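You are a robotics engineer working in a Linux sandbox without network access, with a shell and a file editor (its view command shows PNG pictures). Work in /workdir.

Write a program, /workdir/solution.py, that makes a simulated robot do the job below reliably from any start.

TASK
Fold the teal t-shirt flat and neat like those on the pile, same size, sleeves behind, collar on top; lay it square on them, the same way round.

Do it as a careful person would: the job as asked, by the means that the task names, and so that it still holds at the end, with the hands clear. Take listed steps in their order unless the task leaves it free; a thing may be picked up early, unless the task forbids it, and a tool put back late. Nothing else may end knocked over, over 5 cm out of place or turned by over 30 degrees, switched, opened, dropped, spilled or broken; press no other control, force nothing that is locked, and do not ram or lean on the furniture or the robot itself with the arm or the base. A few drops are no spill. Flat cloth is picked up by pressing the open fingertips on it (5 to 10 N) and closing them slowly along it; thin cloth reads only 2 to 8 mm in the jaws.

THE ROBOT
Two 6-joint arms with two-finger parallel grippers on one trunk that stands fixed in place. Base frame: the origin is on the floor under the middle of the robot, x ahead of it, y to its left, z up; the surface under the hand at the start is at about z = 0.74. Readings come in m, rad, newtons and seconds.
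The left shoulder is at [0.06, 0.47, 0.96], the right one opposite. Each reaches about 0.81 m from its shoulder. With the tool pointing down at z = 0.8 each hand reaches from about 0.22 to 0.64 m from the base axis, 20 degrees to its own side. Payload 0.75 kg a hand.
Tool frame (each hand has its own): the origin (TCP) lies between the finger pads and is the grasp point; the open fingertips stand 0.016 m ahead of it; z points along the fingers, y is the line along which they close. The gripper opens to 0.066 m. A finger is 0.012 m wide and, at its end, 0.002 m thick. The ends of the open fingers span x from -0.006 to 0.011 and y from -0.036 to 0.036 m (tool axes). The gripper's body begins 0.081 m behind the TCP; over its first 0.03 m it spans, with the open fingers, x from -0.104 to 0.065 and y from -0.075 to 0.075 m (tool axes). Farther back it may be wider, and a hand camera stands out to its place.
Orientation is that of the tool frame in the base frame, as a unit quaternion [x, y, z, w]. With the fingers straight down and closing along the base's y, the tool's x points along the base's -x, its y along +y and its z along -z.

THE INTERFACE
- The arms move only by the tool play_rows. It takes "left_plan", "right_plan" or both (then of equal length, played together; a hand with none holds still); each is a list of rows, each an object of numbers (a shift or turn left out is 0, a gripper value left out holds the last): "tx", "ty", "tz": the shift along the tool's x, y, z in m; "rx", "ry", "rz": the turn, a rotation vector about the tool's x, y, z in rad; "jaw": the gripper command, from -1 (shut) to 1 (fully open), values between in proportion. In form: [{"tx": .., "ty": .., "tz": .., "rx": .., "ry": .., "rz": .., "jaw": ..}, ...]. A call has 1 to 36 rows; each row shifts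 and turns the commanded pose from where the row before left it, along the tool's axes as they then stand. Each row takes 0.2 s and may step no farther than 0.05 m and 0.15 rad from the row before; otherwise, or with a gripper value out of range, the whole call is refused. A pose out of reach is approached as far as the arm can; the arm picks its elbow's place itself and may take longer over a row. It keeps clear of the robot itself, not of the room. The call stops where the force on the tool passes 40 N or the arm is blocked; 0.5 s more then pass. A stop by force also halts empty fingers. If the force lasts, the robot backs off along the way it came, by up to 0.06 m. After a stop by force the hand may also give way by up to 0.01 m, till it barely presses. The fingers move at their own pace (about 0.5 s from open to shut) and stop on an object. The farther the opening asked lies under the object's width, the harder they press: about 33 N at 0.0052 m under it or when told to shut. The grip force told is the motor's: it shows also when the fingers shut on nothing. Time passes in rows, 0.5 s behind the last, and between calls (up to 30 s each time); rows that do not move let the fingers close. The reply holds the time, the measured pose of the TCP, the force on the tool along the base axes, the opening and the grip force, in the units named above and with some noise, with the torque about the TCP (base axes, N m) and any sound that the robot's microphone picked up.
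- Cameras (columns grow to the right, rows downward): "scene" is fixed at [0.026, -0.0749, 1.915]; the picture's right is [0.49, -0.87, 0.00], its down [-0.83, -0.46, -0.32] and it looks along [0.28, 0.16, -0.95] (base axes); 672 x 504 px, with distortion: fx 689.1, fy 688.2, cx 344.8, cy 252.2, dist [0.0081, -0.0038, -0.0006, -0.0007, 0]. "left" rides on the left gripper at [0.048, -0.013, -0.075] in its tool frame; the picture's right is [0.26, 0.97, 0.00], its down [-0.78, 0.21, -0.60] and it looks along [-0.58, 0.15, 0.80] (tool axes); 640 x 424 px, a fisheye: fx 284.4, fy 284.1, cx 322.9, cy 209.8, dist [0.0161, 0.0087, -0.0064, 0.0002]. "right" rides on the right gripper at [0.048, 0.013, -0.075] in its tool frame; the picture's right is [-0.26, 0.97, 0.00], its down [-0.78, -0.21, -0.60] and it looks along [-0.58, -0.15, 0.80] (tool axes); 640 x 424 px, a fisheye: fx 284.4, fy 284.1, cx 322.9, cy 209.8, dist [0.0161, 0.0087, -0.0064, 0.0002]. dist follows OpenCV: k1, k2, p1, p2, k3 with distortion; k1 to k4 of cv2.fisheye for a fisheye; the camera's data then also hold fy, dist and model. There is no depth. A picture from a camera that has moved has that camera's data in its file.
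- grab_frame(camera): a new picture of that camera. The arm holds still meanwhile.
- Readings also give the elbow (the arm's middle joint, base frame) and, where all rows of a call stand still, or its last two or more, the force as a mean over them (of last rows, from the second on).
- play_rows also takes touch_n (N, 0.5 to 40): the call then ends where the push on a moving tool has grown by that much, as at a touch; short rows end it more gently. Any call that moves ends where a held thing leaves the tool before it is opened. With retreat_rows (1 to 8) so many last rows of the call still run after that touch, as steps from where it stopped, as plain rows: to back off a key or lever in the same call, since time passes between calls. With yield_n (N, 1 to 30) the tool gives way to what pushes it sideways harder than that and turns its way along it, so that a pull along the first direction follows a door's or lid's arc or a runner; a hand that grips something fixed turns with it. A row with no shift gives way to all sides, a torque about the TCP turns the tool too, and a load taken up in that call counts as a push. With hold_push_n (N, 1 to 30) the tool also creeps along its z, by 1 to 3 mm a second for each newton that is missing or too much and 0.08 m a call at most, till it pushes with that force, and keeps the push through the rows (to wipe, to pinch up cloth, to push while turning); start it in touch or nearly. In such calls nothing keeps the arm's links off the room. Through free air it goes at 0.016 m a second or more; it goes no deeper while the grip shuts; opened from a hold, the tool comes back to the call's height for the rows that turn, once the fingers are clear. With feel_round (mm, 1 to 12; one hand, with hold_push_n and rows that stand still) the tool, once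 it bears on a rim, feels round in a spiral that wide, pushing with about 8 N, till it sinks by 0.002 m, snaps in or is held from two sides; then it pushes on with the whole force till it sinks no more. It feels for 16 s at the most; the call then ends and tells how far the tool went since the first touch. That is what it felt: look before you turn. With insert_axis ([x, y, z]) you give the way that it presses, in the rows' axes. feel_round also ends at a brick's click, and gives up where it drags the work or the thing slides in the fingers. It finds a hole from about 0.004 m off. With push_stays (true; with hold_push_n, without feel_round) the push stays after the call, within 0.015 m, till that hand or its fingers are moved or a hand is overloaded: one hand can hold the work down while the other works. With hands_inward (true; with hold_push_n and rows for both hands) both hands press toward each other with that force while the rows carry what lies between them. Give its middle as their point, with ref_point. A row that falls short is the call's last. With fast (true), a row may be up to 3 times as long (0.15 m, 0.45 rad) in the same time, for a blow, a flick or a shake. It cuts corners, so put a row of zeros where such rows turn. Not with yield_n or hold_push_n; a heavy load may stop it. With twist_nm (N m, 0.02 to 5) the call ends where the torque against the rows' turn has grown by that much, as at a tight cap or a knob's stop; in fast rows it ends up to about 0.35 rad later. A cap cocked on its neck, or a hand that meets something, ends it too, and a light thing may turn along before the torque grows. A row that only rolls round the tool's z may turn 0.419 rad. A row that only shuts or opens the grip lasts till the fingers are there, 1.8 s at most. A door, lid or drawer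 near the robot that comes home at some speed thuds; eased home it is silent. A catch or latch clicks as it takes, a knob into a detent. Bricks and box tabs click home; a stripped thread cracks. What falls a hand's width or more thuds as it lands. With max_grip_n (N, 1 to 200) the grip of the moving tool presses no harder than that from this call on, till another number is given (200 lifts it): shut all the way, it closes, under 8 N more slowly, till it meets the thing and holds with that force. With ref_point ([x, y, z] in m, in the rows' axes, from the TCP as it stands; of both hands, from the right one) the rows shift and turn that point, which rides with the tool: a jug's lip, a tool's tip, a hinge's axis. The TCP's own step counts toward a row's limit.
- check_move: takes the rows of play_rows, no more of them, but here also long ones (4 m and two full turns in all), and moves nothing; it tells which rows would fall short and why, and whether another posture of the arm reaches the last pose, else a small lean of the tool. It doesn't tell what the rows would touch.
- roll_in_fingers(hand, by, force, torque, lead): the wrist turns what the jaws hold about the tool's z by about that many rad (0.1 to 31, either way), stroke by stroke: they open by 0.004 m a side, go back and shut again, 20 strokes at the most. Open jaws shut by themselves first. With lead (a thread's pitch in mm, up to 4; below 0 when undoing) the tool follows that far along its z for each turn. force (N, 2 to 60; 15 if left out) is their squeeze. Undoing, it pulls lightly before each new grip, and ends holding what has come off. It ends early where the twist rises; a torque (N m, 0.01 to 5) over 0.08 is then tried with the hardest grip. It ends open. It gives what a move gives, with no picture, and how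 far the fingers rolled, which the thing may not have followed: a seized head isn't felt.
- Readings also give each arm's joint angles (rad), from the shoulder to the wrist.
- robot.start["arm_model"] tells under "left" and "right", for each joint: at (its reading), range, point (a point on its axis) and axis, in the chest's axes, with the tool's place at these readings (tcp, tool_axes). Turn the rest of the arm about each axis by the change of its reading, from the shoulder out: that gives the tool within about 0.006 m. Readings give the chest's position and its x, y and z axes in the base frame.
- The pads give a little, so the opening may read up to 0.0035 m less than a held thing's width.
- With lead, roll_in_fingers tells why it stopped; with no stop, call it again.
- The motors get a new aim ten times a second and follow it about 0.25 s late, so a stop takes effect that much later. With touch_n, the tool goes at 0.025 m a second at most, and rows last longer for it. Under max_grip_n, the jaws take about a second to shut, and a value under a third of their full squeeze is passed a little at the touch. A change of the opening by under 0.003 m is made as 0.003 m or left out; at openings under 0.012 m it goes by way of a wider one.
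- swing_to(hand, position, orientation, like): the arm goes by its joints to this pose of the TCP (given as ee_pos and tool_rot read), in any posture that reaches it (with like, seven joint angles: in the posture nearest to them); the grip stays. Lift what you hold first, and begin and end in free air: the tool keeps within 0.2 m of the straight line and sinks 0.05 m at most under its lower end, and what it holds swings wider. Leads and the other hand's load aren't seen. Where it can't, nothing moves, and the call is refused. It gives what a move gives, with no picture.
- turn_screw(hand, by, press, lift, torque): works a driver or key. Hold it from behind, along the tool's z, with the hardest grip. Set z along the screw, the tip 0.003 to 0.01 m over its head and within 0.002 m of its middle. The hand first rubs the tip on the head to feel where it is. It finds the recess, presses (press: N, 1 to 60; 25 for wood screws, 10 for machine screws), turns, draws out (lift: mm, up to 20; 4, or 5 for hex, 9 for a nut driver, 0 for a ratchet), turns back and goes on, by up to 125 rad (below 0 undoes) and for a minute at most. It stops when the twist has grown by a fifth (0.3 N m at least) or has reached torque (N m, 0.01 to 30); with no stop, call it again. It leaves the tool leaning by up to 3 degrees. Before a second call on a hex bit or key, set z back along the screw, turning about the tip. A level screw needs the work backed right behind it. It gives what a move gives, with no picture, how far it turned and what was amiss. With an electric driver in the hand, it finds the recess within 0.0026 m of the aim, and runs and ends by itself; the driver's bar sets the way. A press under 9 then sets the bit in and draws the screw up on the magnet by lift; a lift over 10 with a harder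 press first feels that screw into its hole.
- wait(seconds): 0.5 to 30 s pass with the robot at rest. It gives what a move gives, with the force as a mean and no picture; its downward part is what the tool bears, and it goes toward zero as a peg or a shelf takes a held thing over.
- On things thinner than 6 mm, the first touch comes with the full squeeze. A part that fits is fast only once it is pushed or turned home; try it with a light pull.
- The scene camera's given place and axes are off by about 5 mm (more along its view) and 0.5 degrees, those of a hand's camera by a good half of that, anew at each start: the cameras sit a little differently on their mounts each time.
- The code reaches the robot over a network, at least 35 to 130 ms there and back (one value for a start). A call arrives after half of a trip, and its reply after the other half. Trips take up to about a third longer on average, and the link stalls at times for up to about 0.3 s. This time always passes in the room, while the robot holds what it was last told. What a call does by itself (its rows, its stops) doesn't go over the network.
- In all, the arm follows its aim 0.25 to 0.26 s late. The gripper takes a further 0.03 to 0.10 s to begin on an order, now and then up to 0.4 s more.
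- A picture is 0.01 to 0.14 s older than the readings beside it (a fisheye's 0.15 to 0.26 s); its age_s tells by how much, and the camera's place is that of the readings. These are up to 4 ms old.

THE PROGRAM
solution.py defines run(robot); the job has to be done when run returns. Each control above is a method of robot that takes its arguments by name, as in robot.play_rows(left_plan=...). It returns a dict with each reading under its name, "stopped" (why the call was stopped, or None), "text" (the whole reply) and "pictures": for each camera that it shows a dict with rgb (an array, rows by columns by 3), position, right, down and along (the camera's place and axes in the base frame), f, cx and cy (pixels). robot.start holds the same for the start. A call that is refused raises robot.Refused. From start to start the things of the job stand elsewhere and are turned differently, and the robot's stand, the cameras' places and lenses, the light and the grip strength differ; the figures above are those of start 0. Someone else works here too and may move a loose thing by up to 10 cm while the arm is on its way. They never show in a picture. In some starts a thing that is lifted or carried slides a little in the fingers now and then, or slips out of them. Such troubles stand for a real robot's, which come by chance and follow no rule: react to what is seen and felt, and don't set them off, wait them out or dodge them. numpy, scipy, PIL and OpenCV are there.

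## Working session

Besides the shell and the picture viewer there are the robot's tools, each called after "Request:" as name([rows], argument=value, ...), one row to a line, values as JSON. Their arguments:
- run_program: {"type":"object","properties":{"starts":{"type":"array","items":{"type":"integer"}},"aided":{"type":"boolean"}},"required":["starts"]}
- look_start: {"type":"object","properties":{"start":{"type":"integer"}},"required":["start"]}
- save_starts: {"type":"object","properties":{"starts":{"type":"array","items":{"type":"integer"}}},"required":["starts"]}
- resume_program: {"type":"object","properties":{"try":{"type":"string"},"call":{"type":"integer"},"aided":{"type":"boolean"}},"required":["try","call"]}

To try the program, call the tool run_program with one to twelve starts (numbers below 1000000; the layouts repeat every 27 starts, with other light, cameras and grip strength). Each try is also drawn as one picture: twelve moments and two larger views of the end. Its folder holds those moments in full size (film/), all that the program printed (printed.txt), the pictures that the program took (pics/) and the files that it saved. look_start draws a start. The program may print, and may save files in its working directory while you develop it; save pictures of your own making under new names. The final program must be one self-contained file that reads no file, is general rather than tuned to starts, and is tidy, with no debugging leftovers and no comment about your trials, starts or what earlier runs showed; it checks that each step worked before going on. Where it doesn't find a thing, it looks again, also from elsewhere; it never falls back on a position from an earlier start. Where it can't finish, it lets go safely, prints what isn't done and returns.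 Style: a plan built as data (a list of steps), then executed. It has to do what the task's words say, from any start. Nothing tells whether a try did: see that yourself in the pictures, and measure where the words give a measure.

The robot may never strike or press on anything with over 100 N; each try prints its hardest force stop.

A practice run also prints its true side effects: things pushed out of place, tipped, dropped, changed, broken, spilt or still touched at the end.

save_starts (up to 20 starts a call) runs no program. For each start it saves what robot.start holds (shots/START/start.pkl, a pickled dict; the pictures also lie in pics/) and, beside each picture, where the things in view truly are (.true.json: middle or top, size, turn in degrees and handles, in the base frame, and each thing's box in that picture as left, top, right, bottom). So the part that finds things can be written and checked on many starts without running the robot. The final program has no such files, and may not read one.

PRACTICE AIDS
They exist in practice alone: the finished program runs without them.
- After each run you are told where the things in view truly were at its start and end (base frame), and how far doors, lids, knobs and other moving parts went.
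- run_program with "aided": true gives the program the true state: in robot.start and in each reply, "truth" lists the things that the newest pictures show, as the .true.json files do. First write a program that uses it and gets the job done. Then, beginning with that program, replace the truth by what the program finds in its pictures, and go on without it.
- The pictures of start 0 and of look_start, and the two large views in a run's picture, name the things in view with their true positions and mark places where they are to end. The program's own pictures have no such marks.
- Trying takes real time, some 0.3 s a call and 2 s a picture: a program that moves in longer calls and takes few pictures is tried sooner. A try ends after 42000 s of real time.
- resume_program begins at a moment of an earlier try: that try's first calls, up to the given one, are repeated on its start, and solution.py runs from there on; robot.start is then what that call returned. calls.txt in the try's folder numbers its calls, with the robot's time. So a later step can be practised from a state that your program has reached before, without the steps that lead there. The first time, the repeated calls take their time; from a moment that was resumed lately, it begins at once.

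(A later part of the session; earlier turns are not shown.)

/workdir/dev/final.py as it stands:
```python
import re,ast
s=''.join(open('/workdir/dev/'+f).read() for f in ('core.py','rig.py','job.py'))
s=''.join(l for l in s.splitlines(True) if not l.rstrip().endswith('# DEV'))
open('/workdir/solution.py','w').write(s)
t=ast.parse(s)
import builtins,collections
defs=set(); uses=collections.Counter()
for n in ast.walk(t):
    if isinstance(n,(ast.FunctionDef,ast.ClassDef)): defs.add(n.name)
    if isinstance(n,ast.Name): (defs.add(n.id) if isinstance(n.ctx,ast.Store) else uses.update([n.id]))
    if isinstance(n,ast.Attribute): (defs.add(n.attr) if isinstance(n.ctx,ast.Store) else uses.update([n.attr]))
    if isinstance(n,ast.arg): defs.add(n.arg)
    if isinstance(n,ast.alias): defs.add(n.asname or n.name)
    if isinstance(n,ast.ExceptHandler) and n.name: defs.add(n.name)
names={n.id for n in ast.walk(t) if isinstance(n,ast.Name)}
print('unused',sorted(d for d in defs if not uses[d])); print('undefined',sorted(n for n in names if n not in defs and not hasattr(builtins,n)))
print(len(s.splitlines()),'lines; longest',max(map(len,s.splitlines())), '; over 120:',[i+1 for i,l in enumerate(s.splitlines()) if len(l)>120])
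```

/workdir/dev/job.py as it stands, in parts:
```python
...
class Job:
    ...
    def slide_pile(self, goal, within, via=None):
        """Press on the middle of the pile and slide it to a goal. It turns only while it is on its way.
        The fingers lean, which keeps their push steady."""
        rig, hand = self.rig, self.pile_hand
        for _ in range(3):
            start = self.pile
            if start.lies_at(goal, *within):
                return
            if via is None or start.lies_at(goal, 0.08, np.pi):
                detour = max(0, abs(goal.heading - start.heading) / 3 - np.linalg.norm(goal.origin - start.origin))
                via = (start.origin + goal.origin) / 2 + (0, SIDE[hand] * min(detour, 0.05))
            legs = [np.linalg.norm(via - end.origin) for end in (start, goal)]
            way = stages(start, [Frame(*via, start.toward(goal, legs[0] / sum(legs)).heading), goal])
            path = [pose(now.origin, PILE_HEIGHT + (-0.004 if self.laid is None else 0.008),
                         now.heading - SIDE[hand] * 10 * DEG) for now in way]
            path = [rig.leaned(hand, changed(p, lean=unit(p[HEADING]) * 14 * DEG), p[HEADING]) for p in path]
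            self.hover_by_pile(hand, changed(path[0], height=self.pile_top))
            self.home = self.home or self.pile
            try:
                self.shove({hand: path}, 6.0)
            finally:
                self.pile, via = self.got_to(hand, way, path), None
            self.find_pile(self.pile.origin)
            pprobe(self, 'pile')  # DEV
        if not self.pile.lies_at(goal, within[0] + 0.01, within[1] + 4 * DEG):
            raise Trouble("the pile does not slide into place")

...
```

```bash
cd /workdir/dev; python3 final.py; cd ../runs; for d in 073_start*; do echo "== $d"; awk '/=====/{s=$0} s~/bring the pile|make room|put the pile/ && /^(down|shove)|PPROBE|goal|TROUBLE|drift/ {print}' $d/log.txt | cut -c1-150; done
```

```text
unused ['_', '__init__', 'run']
undefined []
1273 lines; longest 120 ; over 120: []
== 073_start326
drift 0.004472135954999633 192
down     t=97/79 r xy=[ 0.53  -0.291] h=45.3 a=[-11.  14.  -2.] d=[2.5 0.6 1.6] F=[-5.2, -1.5, 0.3] w=66.0 g=0
down     t=99/81 r xy=[ 0.532 -0.292] h=33.0 a=[-10.  14.  -2.] d=[ 2.3  0.4 -3. ] F=[-1.8, -1.8, 6.0] w=66.0 g=0
down     t=100/82 r xy=[ 0.532 -0.291] h=31.7 a=[-10.  14.  -2.] d=[ 2.5  0.8 -1.3] F=[1.4, 0.2, 7.0] w=66.0 g=0
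shove    t=102/86 r xy=[ 0.529 -0.381] h=31.0 a=[-9. 14. -2.] d=[-0.7  8.2 -2. ] F=[4.2, 2.3, 3.5] w=65.7 g=0
shove    t=104/89 r xy=[ 0.531 -0.389] h=33.1 a=[-10.  14.  -2.] d=[ 1.6 -0.5  0.1] F=[-0.8, -0.9, -0.5] w=66.0 g=0
PPROBE pile (0.536,-0.385,-20.0) low(-2,-13,-3) (-302,207,-38) (-453,429,-35) (-272,642,-37) (-36,297,-37) (-94,510,-38) (-227,420,-38) top -31
goal (0.379,0.023,-4.4)
drift 0.004472135954999633 175
down     t=345/1104 r xy=[ 0.527 -0.389] h=43.6 a=[-10.  14.  -2.] d=[ 0.9 -0.7 -0.2] F=[-4.7, -0.8, 1.6] w=65.7 g=0
down     t=347/1106 r xy=[ 0.53  -0.389] h=33.0 a=[-10.  14.  -2.] d=[ 2.1 -0.2 -3. ] F=[0.6, 0.3, 3.2] w=65.7 g=0
down     t=348/1107 r xy=[ 0.53  -0.389] h=31.7 a=[-10.  14.  -2.] d=[ 2.  -0.2 -1.3] F=[-1.1, 0.7, 6.7] w=65.7 g=0
shove    t=356/1118 r xy=[0.393 0.013] h=33.2 a=[ 4. 15.  0.] d=[14.3 -9.8  0.2] F=[-3.6, -8.7, 12.2] w=65.1 g=0
shove    t=358/1122 r xy=[0.384 0.022] h=35.3 a=[ 5. 15.  1.] d=[ 4.5 -1.1  2.3] F=[5.2, 8.6, 2.0] w=65.7 g=0
PPROBE pile (0.391,0.027,-3.0) low(-2,-12,-2) (270,18,-29) (270,-40,-23) (247,22,-31) (201,-21,-29) (295,-20,-36) (209,-8,-26) top -3
drift 0.009999999999999854 76
PPROBE pile (0.473,-0.167,37.0) low(-5,-4,0) (61,32,10) (71,-38,16) (58,8,5) (15,-12,11) (83,-2,6) (-3,-1,13) top 37
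drift 0.011318520676932443 77
PPROBE pile (0.509,-0.302,-13.0) low(-1,-11,1) (62,31,10) (70,-39,16) (57,9,5) (16,-12,11) (83,-2,6) (-2,-1,13) top 37
PPROBE laid (0.509,-0.302,-13.0) low(-1,-11,1) (62,31,10) (70,-39,16) (57,9,5) (16,-12,11) (83,-2,6) (-2,-1,13) top 37
== 073_start332
drift 0.002000000000000113 221
down     t=93/76 r xy=[ 0.384 -0.34 ] h=43.9 a=[-6. 14. -2.] d=[ 0.2 -0.4  0.1] F=[-3.0, -0.9, 1.4] w=65.9 g=0
down     t=95/79 r xy=[ 0.386 -0.338] h=34.9 a=[-6. 14. -2.] d=[ 1.   1.  -1.1] F=[-1.2, 0.2, 6.9] w=65.9 g=0
down     t=96/80 r xy=[ 0.386 -0.338] h=34.6 a=[-6. 14. -2.] d=[ 1.   1.3 -0.3] F=[-1.1, 0.4, 7.8] w=65.9 g=0
shove    t=98/83 r xy=[ 0.385 -0.381] h=34.2 a=[-5. 14. -1.] d=[-0.3  5.4 -0.8] F=[3.1, 3.8, 4.7] w=65.9 g=0
shove    t=100/86 r xy=[ 0.386 -0.387] h=35.2 a=[-6. 14. -2.] d=[ 0.4 -1.2  0.2] F=[-4.6, -1.9, 4.3] w=65.9 g=0
PPROBE pile (0.388,-0.381,-17.0) low(-1,-15,-2) (-270,243,-38) (-339,503,-35) (-98,645,-37) (9,241,-37) (26,461,-38) (-128,420,-38) top -31
goal (0.377,0.032,-6.4)
drift 0.004000000000000115 185
down     t=345/1185 r xy=[ 0.385 -0.387] h=43.6 a=[-7. 14. -2.] d=[ 0.8  0.2 -0.2] F=[-3.1, -0.6, 1.8] w=63.7 g=0
down     t=346/1187 r xy=[ 0.387 -0.388] h=34.4 a=[-7. 14. -2.] d=[ 1.   0.1 -1.6] F=[-5.4, -1.3, 6.9] w=63.7 g=0
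down     t=347/1189 r xy=[ 0.387 -0.387] h=34.4 a=[-7. 14. -2.] d=[1.6 0.5 0. ] F=[-3.3, -0.3, 8.5] w=63.7 g=0
shove    t=354/1200 r xy=[0.39  0.023] h=33.0 a=[ 2. 15. -0.] d=[13.2 -8.6 -1.4] F=[-3.3, -10.2, 12.0] w=65.3 g=0
shove    t=356/1203 r xy=[0.382 0.03 ] h=35.1 a=[ 3. 15.  1.] d=[ 5.5 -1.8  0.7] F=[3.8, 6.4, 2.6] w=65.9 g=0
PPROBE pile (0.378,0.037,-6.0) low(-3,-15,-2) (269,22,-30) (270,-29,-24) (225,2,-35) (247,-29,-15) (299,0,-38) (212,-1,-26) top -6
drift 0.002000000000000113 108
PPROBE pile (0.388,-0.181,4.0) low(-2,0,-1) (64,27,12) (68,-36,21) (15,0,5) (43,-17,18) (84,4,9) (-3,-2,14) top 40
drift 0.007380099380217296 50
PPROBE pile (0.392,-0.340,-14.0) low(-1,-12,0) (63,26,12) (68,-38,21) (15,0,5) (43,-18,18) (83,2,9) (-4,-4,14) top 40
PPROBE laid (0.392,-0.340,-14.0) low(-1,-12,0) (63,26,12) (68,-38,21) (15,0,5) (43,-18,18) (83,2,9) (-4,-4,14) top 40
== 073_start334
goal (0.378,0.030,-6.6)
drift 0.0028284271247461922 163
down     t=323/1097 r xy=[ 0.407 -0.416] h=43.9 a=[-1. 14. -1.] d=[ 1.8 -2.   0.2] F=[-2.1, -0.8, 1.8] w=63.8 g=0
down     t=325/1099 r xy=[ 0.408 -0.415] h=34.3 a=[-1. 14. -1.] d=[ 1.2 -0.5 -1.7] F=[-5.2, -1.2, 5.7] w=63.6 g=0
down     t=326/1100 r xy=[ 0.408 -0.415] h=34.0 a=[-1. 14. -1.] d=[ 1.  -0.6 -0.3] F=[-3.1, -0.8, 8.6] w=63.8 g=0
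shove    t=333/1111 r xy=[0.391 0.022] h=33.0 a=[ 2. 15. -0.] d=[13.8 -8.2 -1.4] F=[-3.3, -10.4, 13.0] w=65.1 g=0
shove    t=334/1113 r xy=[0.382 0.03 ] h=33.4 a=[ 3. 15.  0.] d=[ 4.7 -0.1 -1. ] F=[3.6, 4.3, 6.6] w=65.9 g=0
PPROBE pile (0.389,0.032,-8.0) low(-1,-16,-2) (268,25,-28) (257,-16,-28) (245,12,-35) (236,-48,-24) (299,0,-38) (212,0,-27) top -5
drift 0.0039999999999998925 112
PPROBE pile (0.386,-0.186,-8.0) low(-3,-10,0) (52,20,15) (59,-20,11) (48,0,6) (40,-33,20) (79,6,2) (-4,-2,13) top 33
drift 0.0075561469661770434 59
PPROBE pile (0.398,-0.306,10.0) low(0,0,1) (52,20,15) (59,-21,12) (48,0,6) (39,-34,21) (80,6,2) (-4,-2,13) top 33
drift 0.006832941252138396 54
PPROBE pile (0.414,-0.422,-11.0) low(-2,-12,1) (52,19,14) (58,-22,11) (49,0,6) (39,-35,21) (79,5,2) (-5,-3,13) top 32
PPROBE laid (0.414,-0.422,-11.0) low(-2,-12,1) (52,19,14) (58,-22,11) (49,0,6) (39,-35,21) (79,5,2) (-5,-3,13) top 32
== 073_start339
drift 1.5700924586837752e-16 214
down     t=95/77 r xy=[ 0.446 -0.252] h=43.7 a=[ 4. 14.  1.] d=[ 0.5 -0.2 -0.1] F=[-3.6, -2.2, 1.8] w=66.0 g=0
down     t=97/80 r xy=[ 0.45  -0.251] h=36.5 a=[ 4. 14.  1.] d=[2.5 0.6 0.5] F=[-4.2, -2.2, 11.4] w=66.0 g=0
down     t=98/81 r xy=[ 0.45  -0.251] h=36.1 a=[ 3. 14.  1.] d=[2.4 0.4 0.1] F=[-5.0, -1.5, 11.1] w=66.0 g=0
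shove    t=102/86 r xy=[ 0.449 -0.368] h=37.2 a=[ 5. 14.  2.] d=[1.4 9.  1.2] F=[4.1, 4.9, 6.0] w=65.6 g=0
shove    t=103/89 r xy=[ 0.449 -0.377] h=37.9 a=[ 3. 14.  1.] d=[ 1.4 -0.4  1.9] F=[-6.5, -2.8, 6.6] w=66.0 g=0
PPROBE pile (0.448,-0.377,-8.0) low(-2,-14,-2) (-192,378,-38) (-153,645,-35) (124,678,-37) (62,265,-37) (166,461,-38) (6,485,-38) top -31
goal (0.379,0.026,-2.6)
drift 0.002000000000000113 187
down     t=339/1148 r xy=[ 0.448 -0.376] h=45.4 a=[ 3. 15.  1.] d=[2.9 0.6 1.6] F=[-4.4, -0.9, 1.3] w=66.0 g=0
down     t=341/1150 r xy=[ 0.453 -0.376] h=37.9 a=[ 3. 15.  1.] d=[5.3 0.5 1.9] F=[-3.5, 0.2, 8.1] w=66.0 g=0
down     t=341/1151 r xy=[ 0.452 -0.376] h=37.1 a=[ 3. 15.  1.] d=[5.  0.4 1.1] F=[-3.8, -0.2, 8.6] w=66.0 g=0
shove    t=348/1161 r xy=[0.393 0.017] h=35.6 a=[ 6. 15.  1.] d=[13.5 -8.8 -0.4] F=[-2.6, -8.7, 9.4] w=65.6 g=0
shove    t=350/1164 r xy=[0.384 0.026] h=36.6 a=[ 7. 15.  2.] d=[4.7 0.1 0.6] F=[4.1, 8.4, 2.4] w=66.0 g=0
PPROBE pile (0.384,0.021,-3.0) low(-3,-12,-2) (283,14,-26) (278,-20,-30) (228,1,-33) (200,-19,-28) (287,-5,-34) (208,0,-26) top 2
drift 0.0039999999999998925 117
PPROBE pile (0.437,-0.181,19.0) low(-1,0,-1) (81,27,10) (70,-27,12) (16,-4,5) (9,-19,12) (64,-7,11) (-11,-4,13) top 35
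drift 0.004903553635550471 50
PPROBE pile (0.449,-0.260,-3.0) low(-3,-6,0) (81,28,10) (71,-27,12) (16,-4,5) (8,-18,12) (64,-5,11) (-10,-3,13) top 36
PPROBE laid (0.449,-0.260,-3.0) low(-3,-6,0) (81,28,10) (71,-27,12) (16,-4,5) (8,-18,12) (64,-5,11) (-10,-3,13) top 36
== 073_start341
drift 1.5700924586837752e-16 218
down     t=96/78 r xy=[ 0.451 -0.365] h=42.7 a=[-0. 14.  0.] d=[ 3.6 -0.2 -1.1] F=[-3.6, -1.3, 1.7] w=66.0 g=0
down     t=98/80 r xy=[ 0.454 -0.364] h=34.6 a=[ 0. 14.  0.] d=[ 4.7  0.4 -1.4] F=[-3.6, 0.0, 6.6] w=66.0 g=0
down     t=99/82 r xy=[ 0.454 -0.364] h=34.2 a=[ 0. 14.  0.] d=[ 4.7  0.5 -0.4] F=[-2.5, -0.1, 9.2] w=66.0 g=0
shove    t=101/85 r xy=[ 0.452 -0.372] h=34.3 a=[ 1. 15.  1.] d=[ 3.2  8.  -0.3] F=[5.6, 3.8, 4.6] w=65.5 g=0
shove    t=103/88 r xy=[ 0.452 -0.379] h=35.4 a=[-0. 14.  0.] d=[3.4 0.8 0.8] F=[-5.4, -2.2, 5.4] w=66.0 g=0
PPROBE pile (0.451,-0.377,-11.0) low(-2,-15,-3) (-247,185,-38) (-338,438,-35) (-110,600,-37) (32,206,-37) (28,428,-38) (-121,373,-38) top -31
goal (0.371,0.024,-5.1)
drift 0.0028284271247461922 171
down     t=345/1127 r xy=[ 0.449 -0.379] h=46.5 a=[-1. 14. -0.] d=[ 2.9 -0.4  2.8] F=[-4.6, -0.5, 1.4] w=66.0 g=0
down     t=347/1129 r xy=[ 0.452 -0.379] h=36.8 a=[-1. 14. -0.] d=[4.4 0.4 0.8] F=[-1.9, 0.1, 3.8] w=66.0 g=0
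down     t=348/1130 r xy=[ 0.452 -0.379] h=36.8 a=[-1. 14. -0.] d=[4.1 0.1 0.8] F=[-2.3, 0.1, 4.2] w=66.0 g=0
shove    t=355/1141 r xy=[0.383 0.015] h=33.6 a=[ 4. 15. -0.] d=[11.4 -8.5 -2.4] F=[-2.8, -8.6, 7.9] w=65.5 g=0
shove    t=357/1144 r xy=[0.374 0.025] h=36.0 a=[ 5. 15.  1.] d=[ 2.8  0.9 -0. ] F=[3.5, 5.6, 0.6] w=66.0 g=0
PPROBE pile (0.371,0.022,-12.0) low(5,-25,-2) (272,50,-29) (277,9,-27) (253,69,-27) (254,-7,-18) (303,40,-38) (218,29,-27) top -1
drift 1.5700924586837752e-16 246
down     t=372/1156 r xy=[0.368 0.02 ] h=42.7 a=[-1. 14. -0.] d=[ 0.4 -0.8 -1.1] F=[-3.9, -6.8, 2.1] w=66.0 g=0
down     t=374/1158 r xy=[0.37  0.022] h=33.8 a=[-0. 14. -0.] d=[ 0.3  0.9 -2.2] F=[-3.5, -6.6, 8.2] w=66.0 g=0
down     t=374/1160 r xy=[0.37  0.022] h=33.8 a=[-0. 14. -0.] d=[0.3 0.9 0. ] F=[-1.2, -3.2, 9.5] w=66.0 g=0
shove    t=377/1163 r xy=[0.376 0.021] h=33.0 a=[ 5. 14.  1.] d=[ 4.8 -2.8 -0.9] F=[-5.3, -10.8, 9.9] w=65.3 g=0
shove    t=378/1166 r xy=[0.377 0.022] h=33.3 a=[ 5. 14.  1.] d=[ 5.4 -1.7 -0.5] F=[0.4, 0.3, 8.0] w=65.5 g=0
PPROBE pile (0.378,0.024,-8.0) low(4,-26,-3) (268,28,-29) (270,-12,-27) (250,48,-27) (246,-27,-18) (298,16,-38) (213,10,-27) top -1
drift 0.008000000000000118 97
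PPROBE pile (0.412,-0.180,13.0) low(3,0,-1) (60,16,14) (57,-20,14) (39,28,12) (36,-35,20) (78,3,4) (-5,-1,12) top 29
drift 0.006437924490588117 77
PPROBE pile (0.442,-0.368,-7.0) low(2,-9,-1) (60,16,14) (57,-21,14) (38,27,12) (35,-34,20) (78,2,3) (-5,-1,12) top 29
PPROBE laid (0.442,-0.368,-7.0) low(2,-9,-1) (60,16,14) (57,-21,14) (38,27,12) (35,-34,20) (78,2,3) (-5,-1,12) top 29
== 073_start347
goal (0.375,0.010,0.2)
drift 1.5700924586837752e-16 159
down     t=348/1159 r xy=[ 0.345 -0.44 ] h=43.4 a=[28. 12.  7.] d=[-0.4  0.4 -0.4] F=[-0.5, 0.2, 2.0] w=66.0 g=0
down     t=350/1161 r xy=[ 0.349 -0.439] h=34.9 a=[29. 12.  7.] d=[ 1.4  0.3 -1.1] F=[-1.6, 0.1, 4.9] w=66.0 g=0
down     t=351/1162 r xy=[ 0.349 -0.439] h=34.1 a=[29. 12.  7.] d=[ 1.2  0.  -0.8] F=[-2.2, -0.7, 6.6] w=66.0 g=0
shove    t=358/1173 r xy=[0.389 0.001] h=32.4 a=[ 9. 14.  1.] d=[14.1 -9.  -2.5] F=[-2.3, -9.5, 13.1] w=65.3 g=0
shove    t=361/1177 r xy=[0.382 0.007] h=33.8 a=[ 9. 14.  2.] d=[ 7.3 -3.  -1.1] F=[3.8, 5.7, 4.3] w=65.8 g=0
PPROBE pile (0.386,0.004,-2.0) low(-3,-12,-2) (265,44,-26) (262,-13,-28) (258,4,-35) (223,-24,-22) (293,9,-38) (208,9,-26) top -2
drift 0.006000000000000116 124
PPROBE pile (0.340,-0.180,-20.0) low(-1,-10,-1) (63,32,11) (56,-32,13) (42,-8,5) (23,-29,21) (81,-2,2) (-5,-2,13) top 35
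drift 0.00615433207171489 57
PPROBE pile (0.324,-0.315,-7.0) low(-2,-8,0) (63,32,11) (56,-32,13) (42,-7,5) (22,-30,21) (80,-3,2) (-6,-2,13) top 35
drift 0.007382458318342339 49
PPROBE pile (0.353,-0.448,18.0) low(0,2,0) (63,34,11) (56,-32,13) (43,-7,5) (23,-29,21) (81,-2,2) (-5,-2,13) top 35
PPROBE laid (0.353,-0.448,18.0) low(0,2,0) (63,34,11) (56,-32,13) (43,-7,5) (23,-29,21) (81,-2,2) (-5,-2,13) top 35
```

```bash
cd /workdir/dev; sed -i 's/PILE_HEIGHT + (-0.004 if self.laid is None else 0.008)/PILE_HEIGHT + (-0.005 if self.laid is None else 0.008)/; s/self.shove({hand: path}, 6.0)/self.shove({hand: path}, 6.5)/' job.py; python3 final.py; grep -n -E "0.005 if self.laid|shove\(\{hand: path\}" ../solution.py; grep -c -E "DEV|truth|say\(|open\(" ../solution.py; grep -n -E "DEV|truth|say\(|[^_]open\(" ../solution.py; cp ../solution.py ../solution_074.py
```

```text
unused ['_', '__init__', 'run']
undefined []
1273 lines; longest 120 ; over 120: []
900:            path = [pose(now.origin, PILE_HEIGHT + (-0.005 if self.laid is None else 0.008),
906:                self.shove({hand: path}, 6.5)
3
```

Request:
run_program(starts=[1012,1013,1014,1015,1016,1017,1018,1019,1020,1021,1022,1023], aided=false)

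```text
start 1012: the program ran to its end; ended at 534 s after 339 calls; force stops 0; side effects: none; picture: runs/074_start1012/film.png
truly, at the start (base frame, m): teal t-shirt middle [0.446, -0.059, 0.742], its own corners (two of the hem, then the upper outer ends) [[0.281, -0.215, 0.742], [0.248, 0.052, 0.745], [0.507, 0.16, 0.743], [0.558, -0.255, 0.743]], the middle of its top edge [0.605, -0.039, 0.742], 100% lying open; folded teal t-shirt middle [0.508, -0.481, 0.77], turned -85.0 degrees; folded teal t-shirt middle [0.508, -0.488, 0.75], turned -88.0 degrees
truly, at the end (base frame, m): teal t-shirt middle [0.508, -0.49, 0.792], its own corners (two of the hem, then the upper outer ends) [[0.564, -0.454, 0.79], [0.563, -0.514, 0.791], [0.566, -0.525, 0.793], [0.562, -0.512, 0.801]], the middle of its top edge [0.595, -0.469, 0.782], 29% lying open; folded teal t-shirt middle [0.512, -0.49, 0.77], turned -83.0 degrees; folded teal t-shirt middle [0.512, -0.489, 0.75], turned -81.0 degrees
The shirt lies folded on the pile.

start 1013: the program ran to its end; ended at 507 s after 330 calls; force stops 0; side effects: none; picture: runs/074_start1013/film.png
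truly, at the start (base frame, m): teal t-shirt middle [0.497, 0.073, 0.742], its own corners (two of the hem, then the upper outer ends) [[0.332, -0.082, 0.742], [0.3, 0.185, 0.745], [0.559, 0.291, 0.743], [0.609, -0.124, 0.743]], the middle of its top edge [0.656, 0.093, 0.742], 100% lying open; folded teal t-shirt middle [0.507, -0.236, 0.77], turned -67.0 degrees; folded teal t-shirt middle [0.507, -0.239, 0.75], turned -70.0 degrees
truly, at the end (base frame, m): teal t-shirt middle [0.507, -0.246, 0.791], its own corners (two of the hem, then the upper outer ends) [[0.543, -0.165, 0.787], [0.569, -0.262, 0.791], [0.568, -0.236, 0.783], [0.562, -0.233, 0.797]], the middle of its top edge [0.592, -0.208, 0.782], 33% lying open; folded teal t-shirt middle [0.514, -0.241, 0.77], turned -70.0 degrees; folded teal t-shirt middle [0.511, -0.239, 0.75], turned -69.0 degrees
The shirt lies folded on the pile.

start 1014: the program ran to its end; ended at 520 s after 332 calls; force stops 0; side effects: none; picture: runs/074_start1014/film.png
truly, at the start (base frame, m): teal t-shirt middle [0.522, 0.103, 0.742], its own corners (two of the hem, then the upper outer ends) [[0.31, 0.025, 0.742], [0.386, 0.284, 0.745], [0.666, 0.278, 0.743], [0.547, -0.123, 0.743]], the middle of its top edge [0.677, 0.057, 0.742], 100% lying open; folded teal t-shirt middle [0.449, -0.253, 0.77], turned -98.0 degrees; folded teal t-shirt middle [0.444, -0.268, 0.75], turned -101.0 degrees
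truly, at the end (base frame, m): teal t-shirt middle [0.437, -0.263, 0.794], its own corners (two of the hem, then the upper outer ends) [[0.514, -0.239, 0.79], [0.505, -0.284, 0.796], [0.471, -0.261, 0.785], [0.471, -0.294, 0.805]], the middle of its top edge [0.52, -0.275, 0.792], 27% lying open; folded teal t-shirt middle [0.441, -0.26, 0.77], turned -96.0 degrees; folded teal t-shirt middle [0.438, -0.269, 0.75], turned -96.0 degrees
The shirt lies folded on the pile.

start 1015: the program ran to its end; ended at 485 s after 314 calls; force stops 0; side effects: none; picture: runs/074_start1015/film.png
truly, at the start (base frame, m): teal t-shirt middle [0.444, 0.004, 0.742], its own corners (two of the hem, then the upper outer ends) [[0.252, -0.118, 0.742], [0.272, 0.151, 0.745], [0.546, 0.206, 0.743], [0.516, -0.211, 0.743]], the middle of its top edge [0.604, -0.008, 0.742], 100% lying open; folded teal t-shirt middle [0.426, -0.334, 0.77], turned -64.0 degrees; folded teal t-shirt middle [0.427, -0.338, 0.75], turned -66.0 degrees
truly, at the end (base frame, m): teal t-shirt middle [0.426, -0.345, 0.793], its own corners (two of the hem, then the upper outer ends) [[0.474, -0.295, 0.795], [0.485, -0.333, 0.787], [0.48, -0.33, 0.79], [0.476, -0.356, 0.801]], the middle of its top edge [0.498, -0.301, 0.786], 28% lying open; folded teal t-shirt middle [0.429, -0.339, 0.77], turned -61.0 degrees; folded teal t-shirt middle [0.427, -0.344, 0.75], turned -61.0 degrees
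The shirt lies folded on the pile.

start 1016: the program ran to its end; ended at 481 s after 314 calls; force stops 0; side effects: none; picture: runs/074_start1016/film.png
truly, at the start (base frame, m): teal t-shirt middle [0.403, 0.013, 0.742], its own corners (two of the hem, then the upper outer ends) [[0.243, -0.148, 0.742], [0.202, 0.118, 0.745], [0.457, 0.234, 0.743], [0.522, -0.18, 0.743]], the middle of its top edge [0.561, 0.038, 0.742], 100% lying open; folded teal t-shirt middle [0.451, -0.363, 0.77], turned -101.0 degrees; folded teal t-shirt middle [0.446, -0.378, 0.75], turned -103.0 degrees
truly, at the end (base frame, m): teal t-shirt middle [0.45, -0.366, 0.793], its own corners (two of the hem, then the upper outer ends) [[0.523, -0.337, 0.792], [0.507, -0.403, 0.795], [0.488, -0.396, 0.785], [0.498, -0.382, 0.796]], the middle of its top edge [0.532, -0.383, 0.782], 30% lying open; folded teal t-shirt middle [0.457, -0.368, 0.77], turned -103.0 degrees; folded teal t-shirt middle [0.453, -0.377, 0.75], turned -102.0 degrees
The shirt lies folded on the pile.

start 1017: the program ran to its end; ended at 501 s after 332 calls; force stops 0; side effects: none; picture: runs/074_start1017/film.png
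truly, at the start (base frame, m): teal t-shirt middle [0.399, 0.023, 0.742], its own corners (two of the hem, then the upper outer ends) [[0.234, -0.132, 0.742], [0.202, 0.135, 0.745], [0.46, 0.242, 0.743], [0.511, -0.173, 0.743]], the middle of its top edge [0.558, 0.043, 0.742], 100% lying open; folded teal t-shirt middle [0.328, -0.321, 0.77], turned -83.0 degrees; folded teal t-shirt middle [0.328, -0.326, 0.75], turned -86.0 degrees
truly, at the end (base frame, m): teal t-shirt middle [0.321, -0.328, 0.793], its own corners (two of the hem, then the upper outer ends) [[0.375, -0.297, 0.789], [0.384, -0.343, 0.792], [0.382, -0.359, 0.791], [0.364, -0.359, 0.802]], the middle of its top edge [0.41, -0.318, 0.782], 28% lying open; folded teal t-shirt middle [0.327, -0.329, 0.77], turned -85.0 degrees; folded teal t-shirt middle [0.327, -0.328, 0.75], turned -85.0 degrees
The shirt lies folded on the pile.

start 1018: the program ran to its end; ended at 496 s after 332 calls; force stops 0; side effects: none; picture: runs/074_start1018/film.png
truly, at the start (base frame, m): teal t-shirt middle [0.426, 0.073, 0.742], its own corners (two of the hem, then the upper outer ends) [[0.24, -0.057, 0.742], [0.247, 0.212, 0.745], [0.519, 0.28, 0.743], [0.508, -0.139, 0.743]], the middle of its top edge [0.586, 0.069, 0.742], 100% lying open; folded teal t-shirt middle [0.351, -0.272, 0.77], turned -86.0 degrees; folded teal t-shirt middle [0.35, -0.279, 0.75], turned -88.0 degrees
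truly, at the end (base frame, m): teal t-shirt middle [0.348, -0.279, 0.794], its own corners (two of the hem, then the upper outer ends) [[0.412, -0.246, 0.795], [0.419, -0.292, 0.798], [0.387, -0.278, 0.785], [0.375, -0.25, 0.789]], the middle of its top edge [0.435, -0.276, 0.789], 29% lying open; folded teal t-shirt middle [0.353, -0.279, 0.77], turned -90.0 degrees; folded teal t-shirt middle [0.351, -0.282, 0.75], turned -90.0 degrees
The shirt lies folded on the pile.

start 1019: the program ran to its end; ended at 488 s after 314 calls; force stops 0; side effects: none; picture: runs/074_start1019/film.png
truly, at the start (base frame, m): teal t-shirt middle [0.442, 0.04, 0.742], its own corners (two of the hem, then the upper outer ends) [[0.306, -0.141, 0.742], [0.23, 0.117, 0.745], [0.467, 0.265, 0.743], [0.586, -0.136, 0.743]], the middle of its top edge [0.597, 0.086, 0.742], 100% lying open; folded teal t-shirt middle [0.366, -0.314, 0.77], turned -88.0 degrees; folded teal t-shirt middle [0.363, -0.323, 0.75], turned -91.0 degrees
truly, at the end (base frame, m): teal t-shirt middle [0.368, -0.325, 0.793], its own corners (two of the hem, then the upper outer ends) [[0.431, -0.296, 0.795], [0.432, -0.347, 0.797], [0.412, -0.314, 0.785], [0.426, -0.342, 0.798]], the middle of its top edge [0.455, -0.324, 0.782], 29% lying open; folded teal t-shirt middle [0.371, -0.324, 0.77], turned -90.0 degrees; folded teal t-shirt middle [0.37, -0.327, 0.75], turned -89.0 degrees
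The shirt lies folded on the pile.

start 1020: the program ran to its end; ended at 525 s after 329 calls; force stops 0; side effects: none; picture: runs/074_start1020/film.png
truly, at the start (base frame, m): teal t-shirt middle [0.453, 0.015, 0.742], its own corners (two of the hem, then the upper outer ends) [[0.277, -0.128, 0.742], [0.264, 0.141, 0.745], [0.53, 0.228, 0.743], [0.55, -0.19, 0.743]], the middle of its top edge [0.613, 0.023, 0.742], 100% lying open; folded teal t-shirt middle [0.457, -0.418, 0.77], turned -117.0 degrees; folded teal t-shirt middle [0.45, -0.426, 0.75], turned -119.0 degrees
truly, at the end (base frame, m): teal t-shirt middle [0.448, -0.416, 0.793], its own corners (two of the hem, then the upper outer ends) [[0.525, -0.403, 0.791], [0.495, -0.462, 0.793], [0.488, -0.426, 0.785], [0.471, -0.464, 0.801]], the middle of its top edge [0.53, -0.455, 0.782], 28% lying open; folded teal t-shirt middle [0.454, -0.419, 0.77], turned -113.0 degrees; folded teal t-shirt middle [0.449, -0.428, 0.75], turned -114.0 degrees
The shirt lies folded on the pile.

start 1021: the program ran to its end; ended at 490 s after 311 calls; force stops 0; side effects: none; picture: runs/074_start1021/film.png
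truly, at the start (base frame, m): teal t-shirt middle [0.417, -0.041, 0.742], its own corners (two of the hem, then the upper outer ends) [[0.239, -0.181, 0.742], [0.23, 0.088, 0.745], [0.498, 0.171, 0.743], [0.511, -0.247, 0.743]], the middle of its top edge [0.577, -0.036, 0.742], 100% lying open; folded teal t-shirt middle [0.404, -0.407, 0.77], turned -50.0 degrees; folded teal t-shirt middle [0.405, -0.417, 0.75], turned -53.0 degrees
truly, at the end (base frame, m): teal t-shirt middle [0.406, -0.423, 0.793], its own corners (two of the hem, then the upper outer ends) [[0.446, -0.357, 0.794], [0.469, -0.39, 0.791], [0.452, -0.397, 0.787], [0.458, -0.436, 0.8]], the middle of its top edge [0.469, -0.372, 0.788], 27% lying open; folded teal t-shirt middle [0.403, -0.418, 0.77], turned -51.0 degrees; folded teal t-shirt middle [0.402, -0.421, 0.75], turned -52.0 degrees
The shirt lies folded on the pile.

start 1022: the program ran to its end; ended at 481 s after 311 calls; force stops 0; side effects: none; picture: runs/074_start1022/film.png
truly, at the start (base frame, m): teal t-shirt middle [0.415, -0.08, 0.742], its own corners (two of the hem, then the upper outer ends) [[0.23, -0.212, 0.742], [0.235, 0.057, 0.745], [0.506, 0.128, 0.743], [0.499, -0.291, 0.743]], the middle of its top edge [0.575, -0.083, 0.742], 100% lying open; folded teal t-shirt middle [0.351, -0.44, 0.77], turned -73.0 degrees; folded teal t-shirt middle [0.351, -0.444, 0.75], turned -75.0 degrees
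truly, at the end (base frame, m): teal t-shirt middle [0.338, -0.447, 0.792], its own corners (two of the hem, then the upper outer ends) [[0.386, -0.395, 0.788], [0.397, -0.448, 0.794], [0.376, -0.418, 0.786], [0.392, -0.433, 0.791]], the middle of its top edge [0.428, -0.431, 0.78], 31% lying open; folded teal t-shirt middle [0.342, -0.451, 0.77], turned -76.0 degrees; folded teal t-shirt middle [0.34, -0.447, 0.75], turned -74.0 degrees
The shirt lies folded on the pile.

start 1023: the program ran to its end; ended at 492 s after 314 calls; force stops 0; side effects: none; picture: runs/074_start1023/film.png
truly, at the start (base frame, m): teal t-shirt middle [0.524, 0.125, 0.742], its own corners (two of the hem, then the upper outer ends) [[0.309, 0.054, 0.742], [0.394, 0.31, 0.745], [0.673, 0.296, 0.743], [0.542, -0.101, 0.743]], the middle of its top edge [0.677, 0.074, 0.742], 100% lying open; folded teal t-shirt middle [0.421, -0.265, 0.77], turned -81.0 degrees; folded teal t-shirt middle [0.421, -0.269, 0.75], turned -84.0 degrees
truly, at the end (base frame, m): teal t-shirt middle [0.419, -0.273, 0.794], its own corners (two of the hem, then the upper outer ends) [[0.473, -0.229, 0.792], [0.471, -0.29, 0.796], [0.473, -0.252, 0.787], [0.466, -0.291, 0.804]], the middle of its top edge [0.501, -0.256, 0.782], 28% lying open; folded teal t-shirt middle [0.423, -0.272, 0.77], turned -79.0 degrees; folded teal t-shirt middle [0.422, -0.271, 0.75], turned -79.0 degrees
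The shirt lies folded on the pile.
```

```bash
cd /workdir/runs; python3 ../dev/fin.py 074_start*
```

```text
074_start1012 [0.179 0.161]
074_start1013 [0.185 0.175]
074_start1014 [0.183 0.162]
074_start1015 [0.183 0.16 ]
074_start1016 [0.181 0.173]
074_start1017 [0.175 0.156]
074_start1018 [0.198 0.171]
074_start1019 [0.184 0.163]
074_start1020 [0.182 0.16 ]
074_start1021 [0.186 0.163]
074_start1022 [0.183 0.167]
074_start1023 [0.175 0.155]
```

View /workdir/pics/f.png

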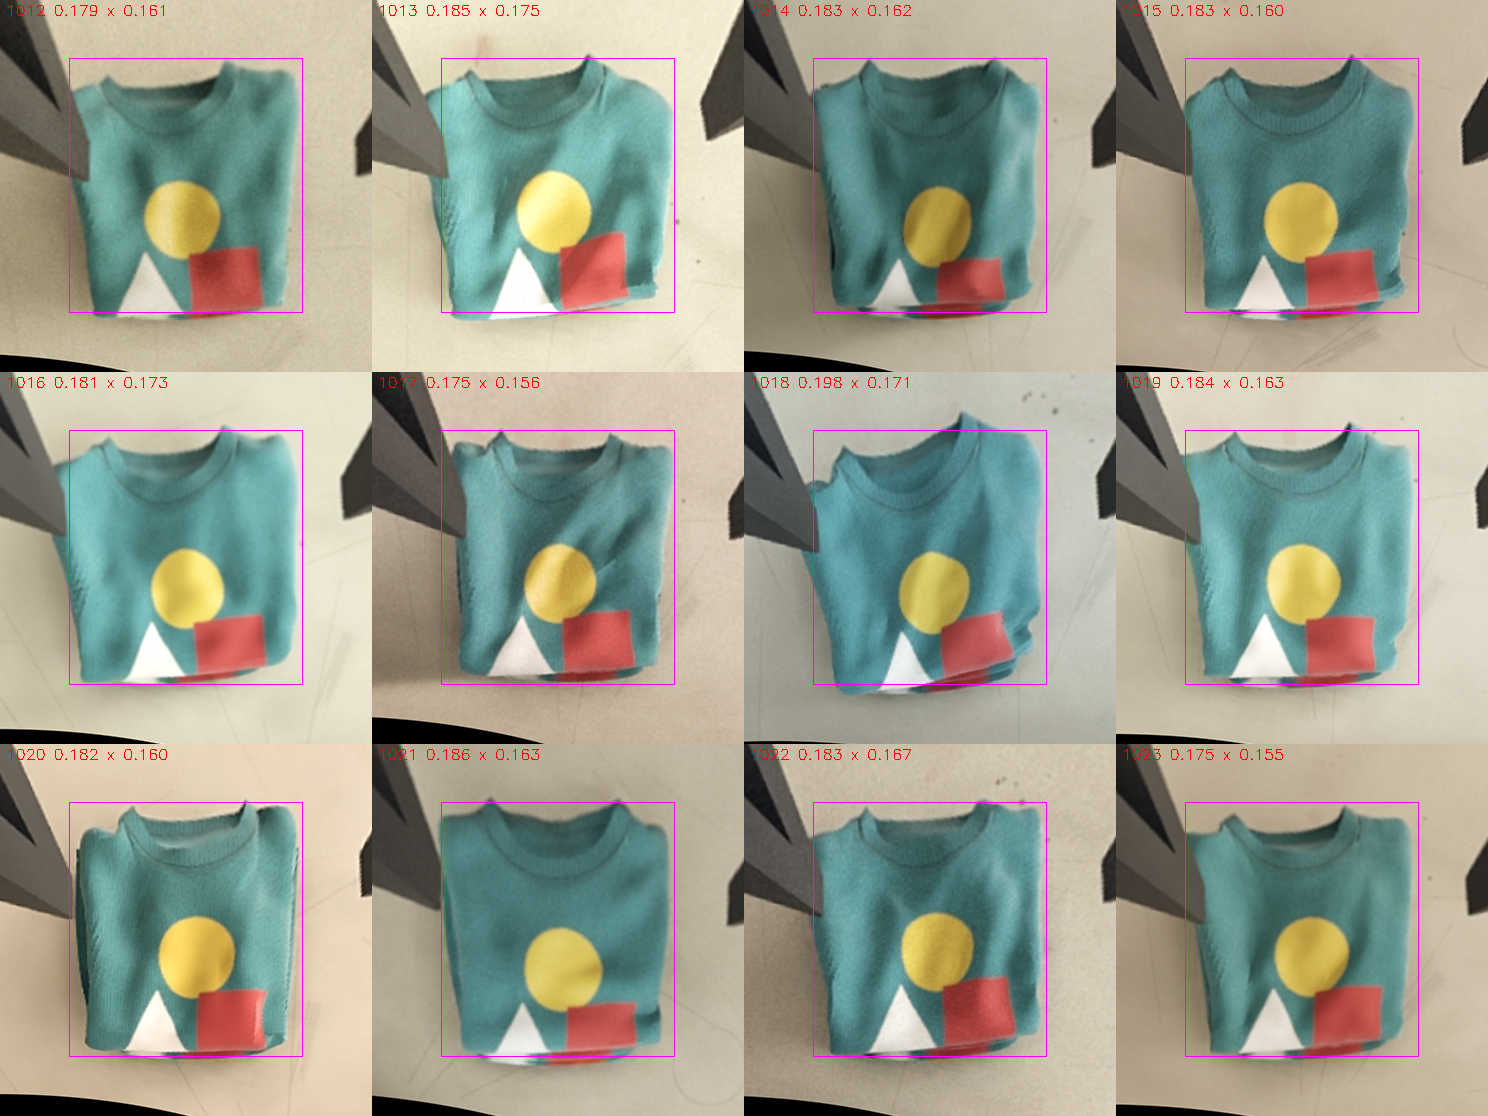

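```bash
cd /workdir/runs; ls 074_start1018/pics/*.png | sort -t/ -k3 -n | sed 's/.*\///' | tr '\n' ' '; python3 ../dev/vm.py 5 $(ls 074_start1018/pics/*.png | sort -t/ -k3 -n | tail -50 | head -35)
```

```text
000_left.png 000_right.png 000_scene.png 002_scene.png 005_left.png 009_left.png 013_right.png 016_right.png 021_left.png 025_left.png 029_left.png 032_left.png 036_left.png 040_left.png 044_right.png 047_right.png 051_right.png 054_right.png 058_right.png 062_right.png 064_scene.png 066_left.png 068_right.png 072_right.png 075_right.png 080_right.png 092_right.png 096_right.png 101_left.png 103_right.png 115_left.png 119_right.png 121_scene.png 124_left.png 126_right.png 135_scene.png 137_left.png 139_right.png 146_left.png 150_right.png 152_scene.png 155_left.png 157_right.png 165_scene.png 167_left.png 169_right.png 176_left.png 179_right.png 182_scene.png 185_left.png 196_left.png 199_right.png 202_scene.png 205_left.png 207_right.png 215_scene.png 217_left.png 219_right.png 225_left.png 229_right.png 231_scene.png 234_left.png 246_left.png 249_right.png 252_scene.png 255_left.png 266_left.png 269_right.png 271_scene.png 274_right.png 277_right.png 280_right.png 291_right.png 294_right.png 298_left.png 301_right.png 310_left.png 312_right.png 315_left.png 318_right.png 324_right.png 327_right.png 330_right.png 336_left.png 343_right.png 347_right.png 351_right.png 358_right.png 361_right.png 365_right.png 368_right.png 371_right.png 
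```

View /workdir/pics/m.png

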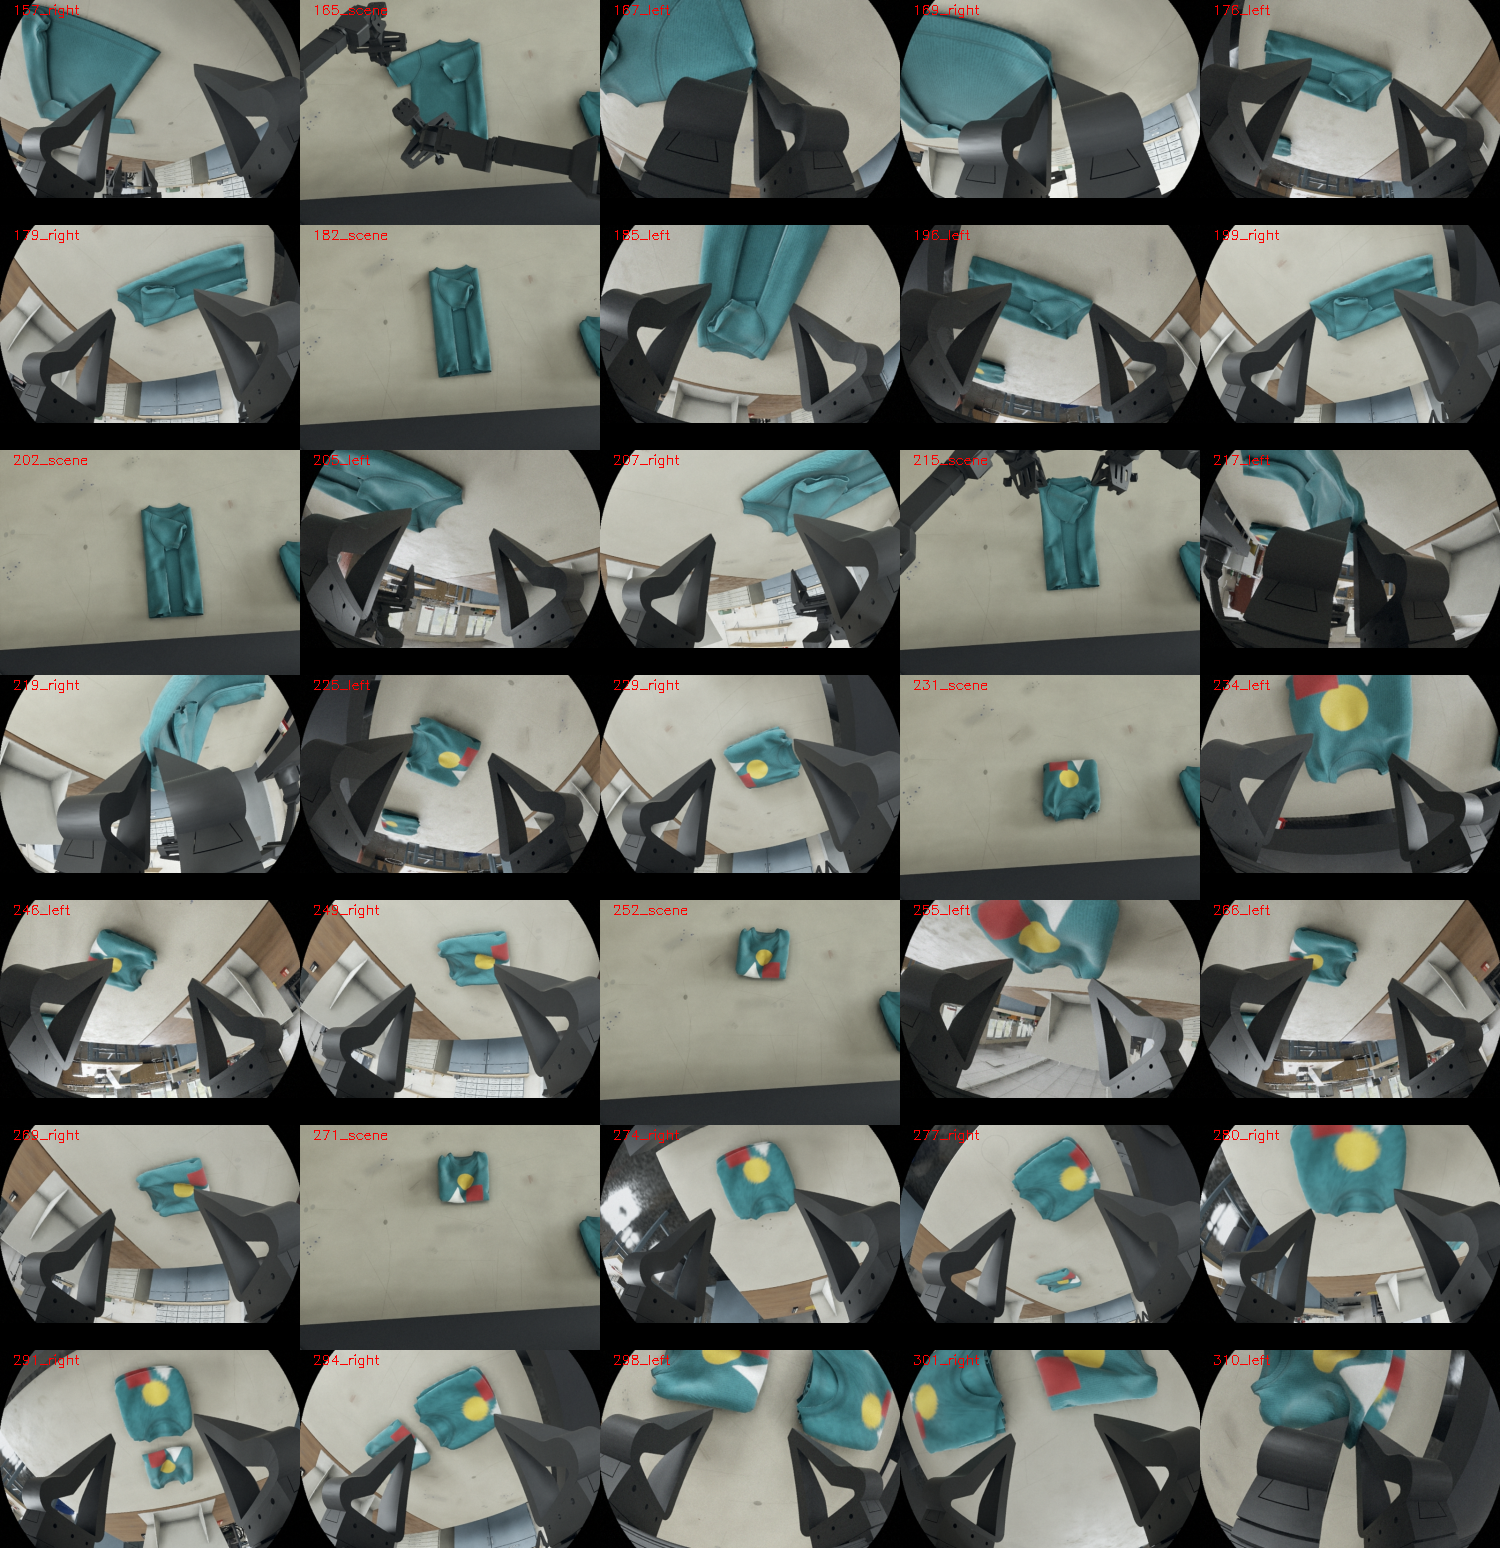

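```bash
cd /workdir/runs; P=074_start1018/pics; python3 ../dev/vm.py 3 $P/291_right.png $P/310_left.png $P/312_right.png $P/330_right.png $P/315_left.png $P/318_right.png $P/324_right.png $P/336_left.png $P/371_right.png; grep -n "" 074_start1018/calls.txt | sed -n 258,300p | cut -d: -f2 | tr '\n' ';'
```

```text
258 378.8 s wait;259 378.9 s grab_frame;260 382.4 s play_rows;261 387.0 s play_rows;262 388.1 s wait;263 388.1 s grab_frame;264 389.1 s wait;265 389.2 s grab_frame;266 390.4 s play_rows;267 391.6 s play_rows;268 393.5 s play_rows;269 394.2 s play_rows;270 396.2 s play_rows;271 397.7 s play_rows;272 403.6 s play_rows;273 404.6 s wait;274 404.6 s grab_frame;275 405.7 s wait;276 405.7 s grab_frame;277 407.9 s play_rows;278 408.9 s wait;279 409.0 s grab_frame;280 410.0 s wait;281 410.1 s grab_frame;282 412.1 s play_rows;283 413.6 s play_rows;284 415.2 s play_rows;285 419.8 s play_rows;286 420.8 s wait;287 420.8 s grab_frame;288 423.8 s play_rows;289 424.8 s wait;290 424.9 s grab_frame;291 428.0 s play_rows;292 429.0 s wait;293 429.0 s grab_frame;294 432.8 s play_rows;295 434.4 s play_rows;296 437.2 s play_rows;297 438.2 s wait;298 438.2 s grab_frame;299 440.0 s play_rows;300 442.8 s play_rows;
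```

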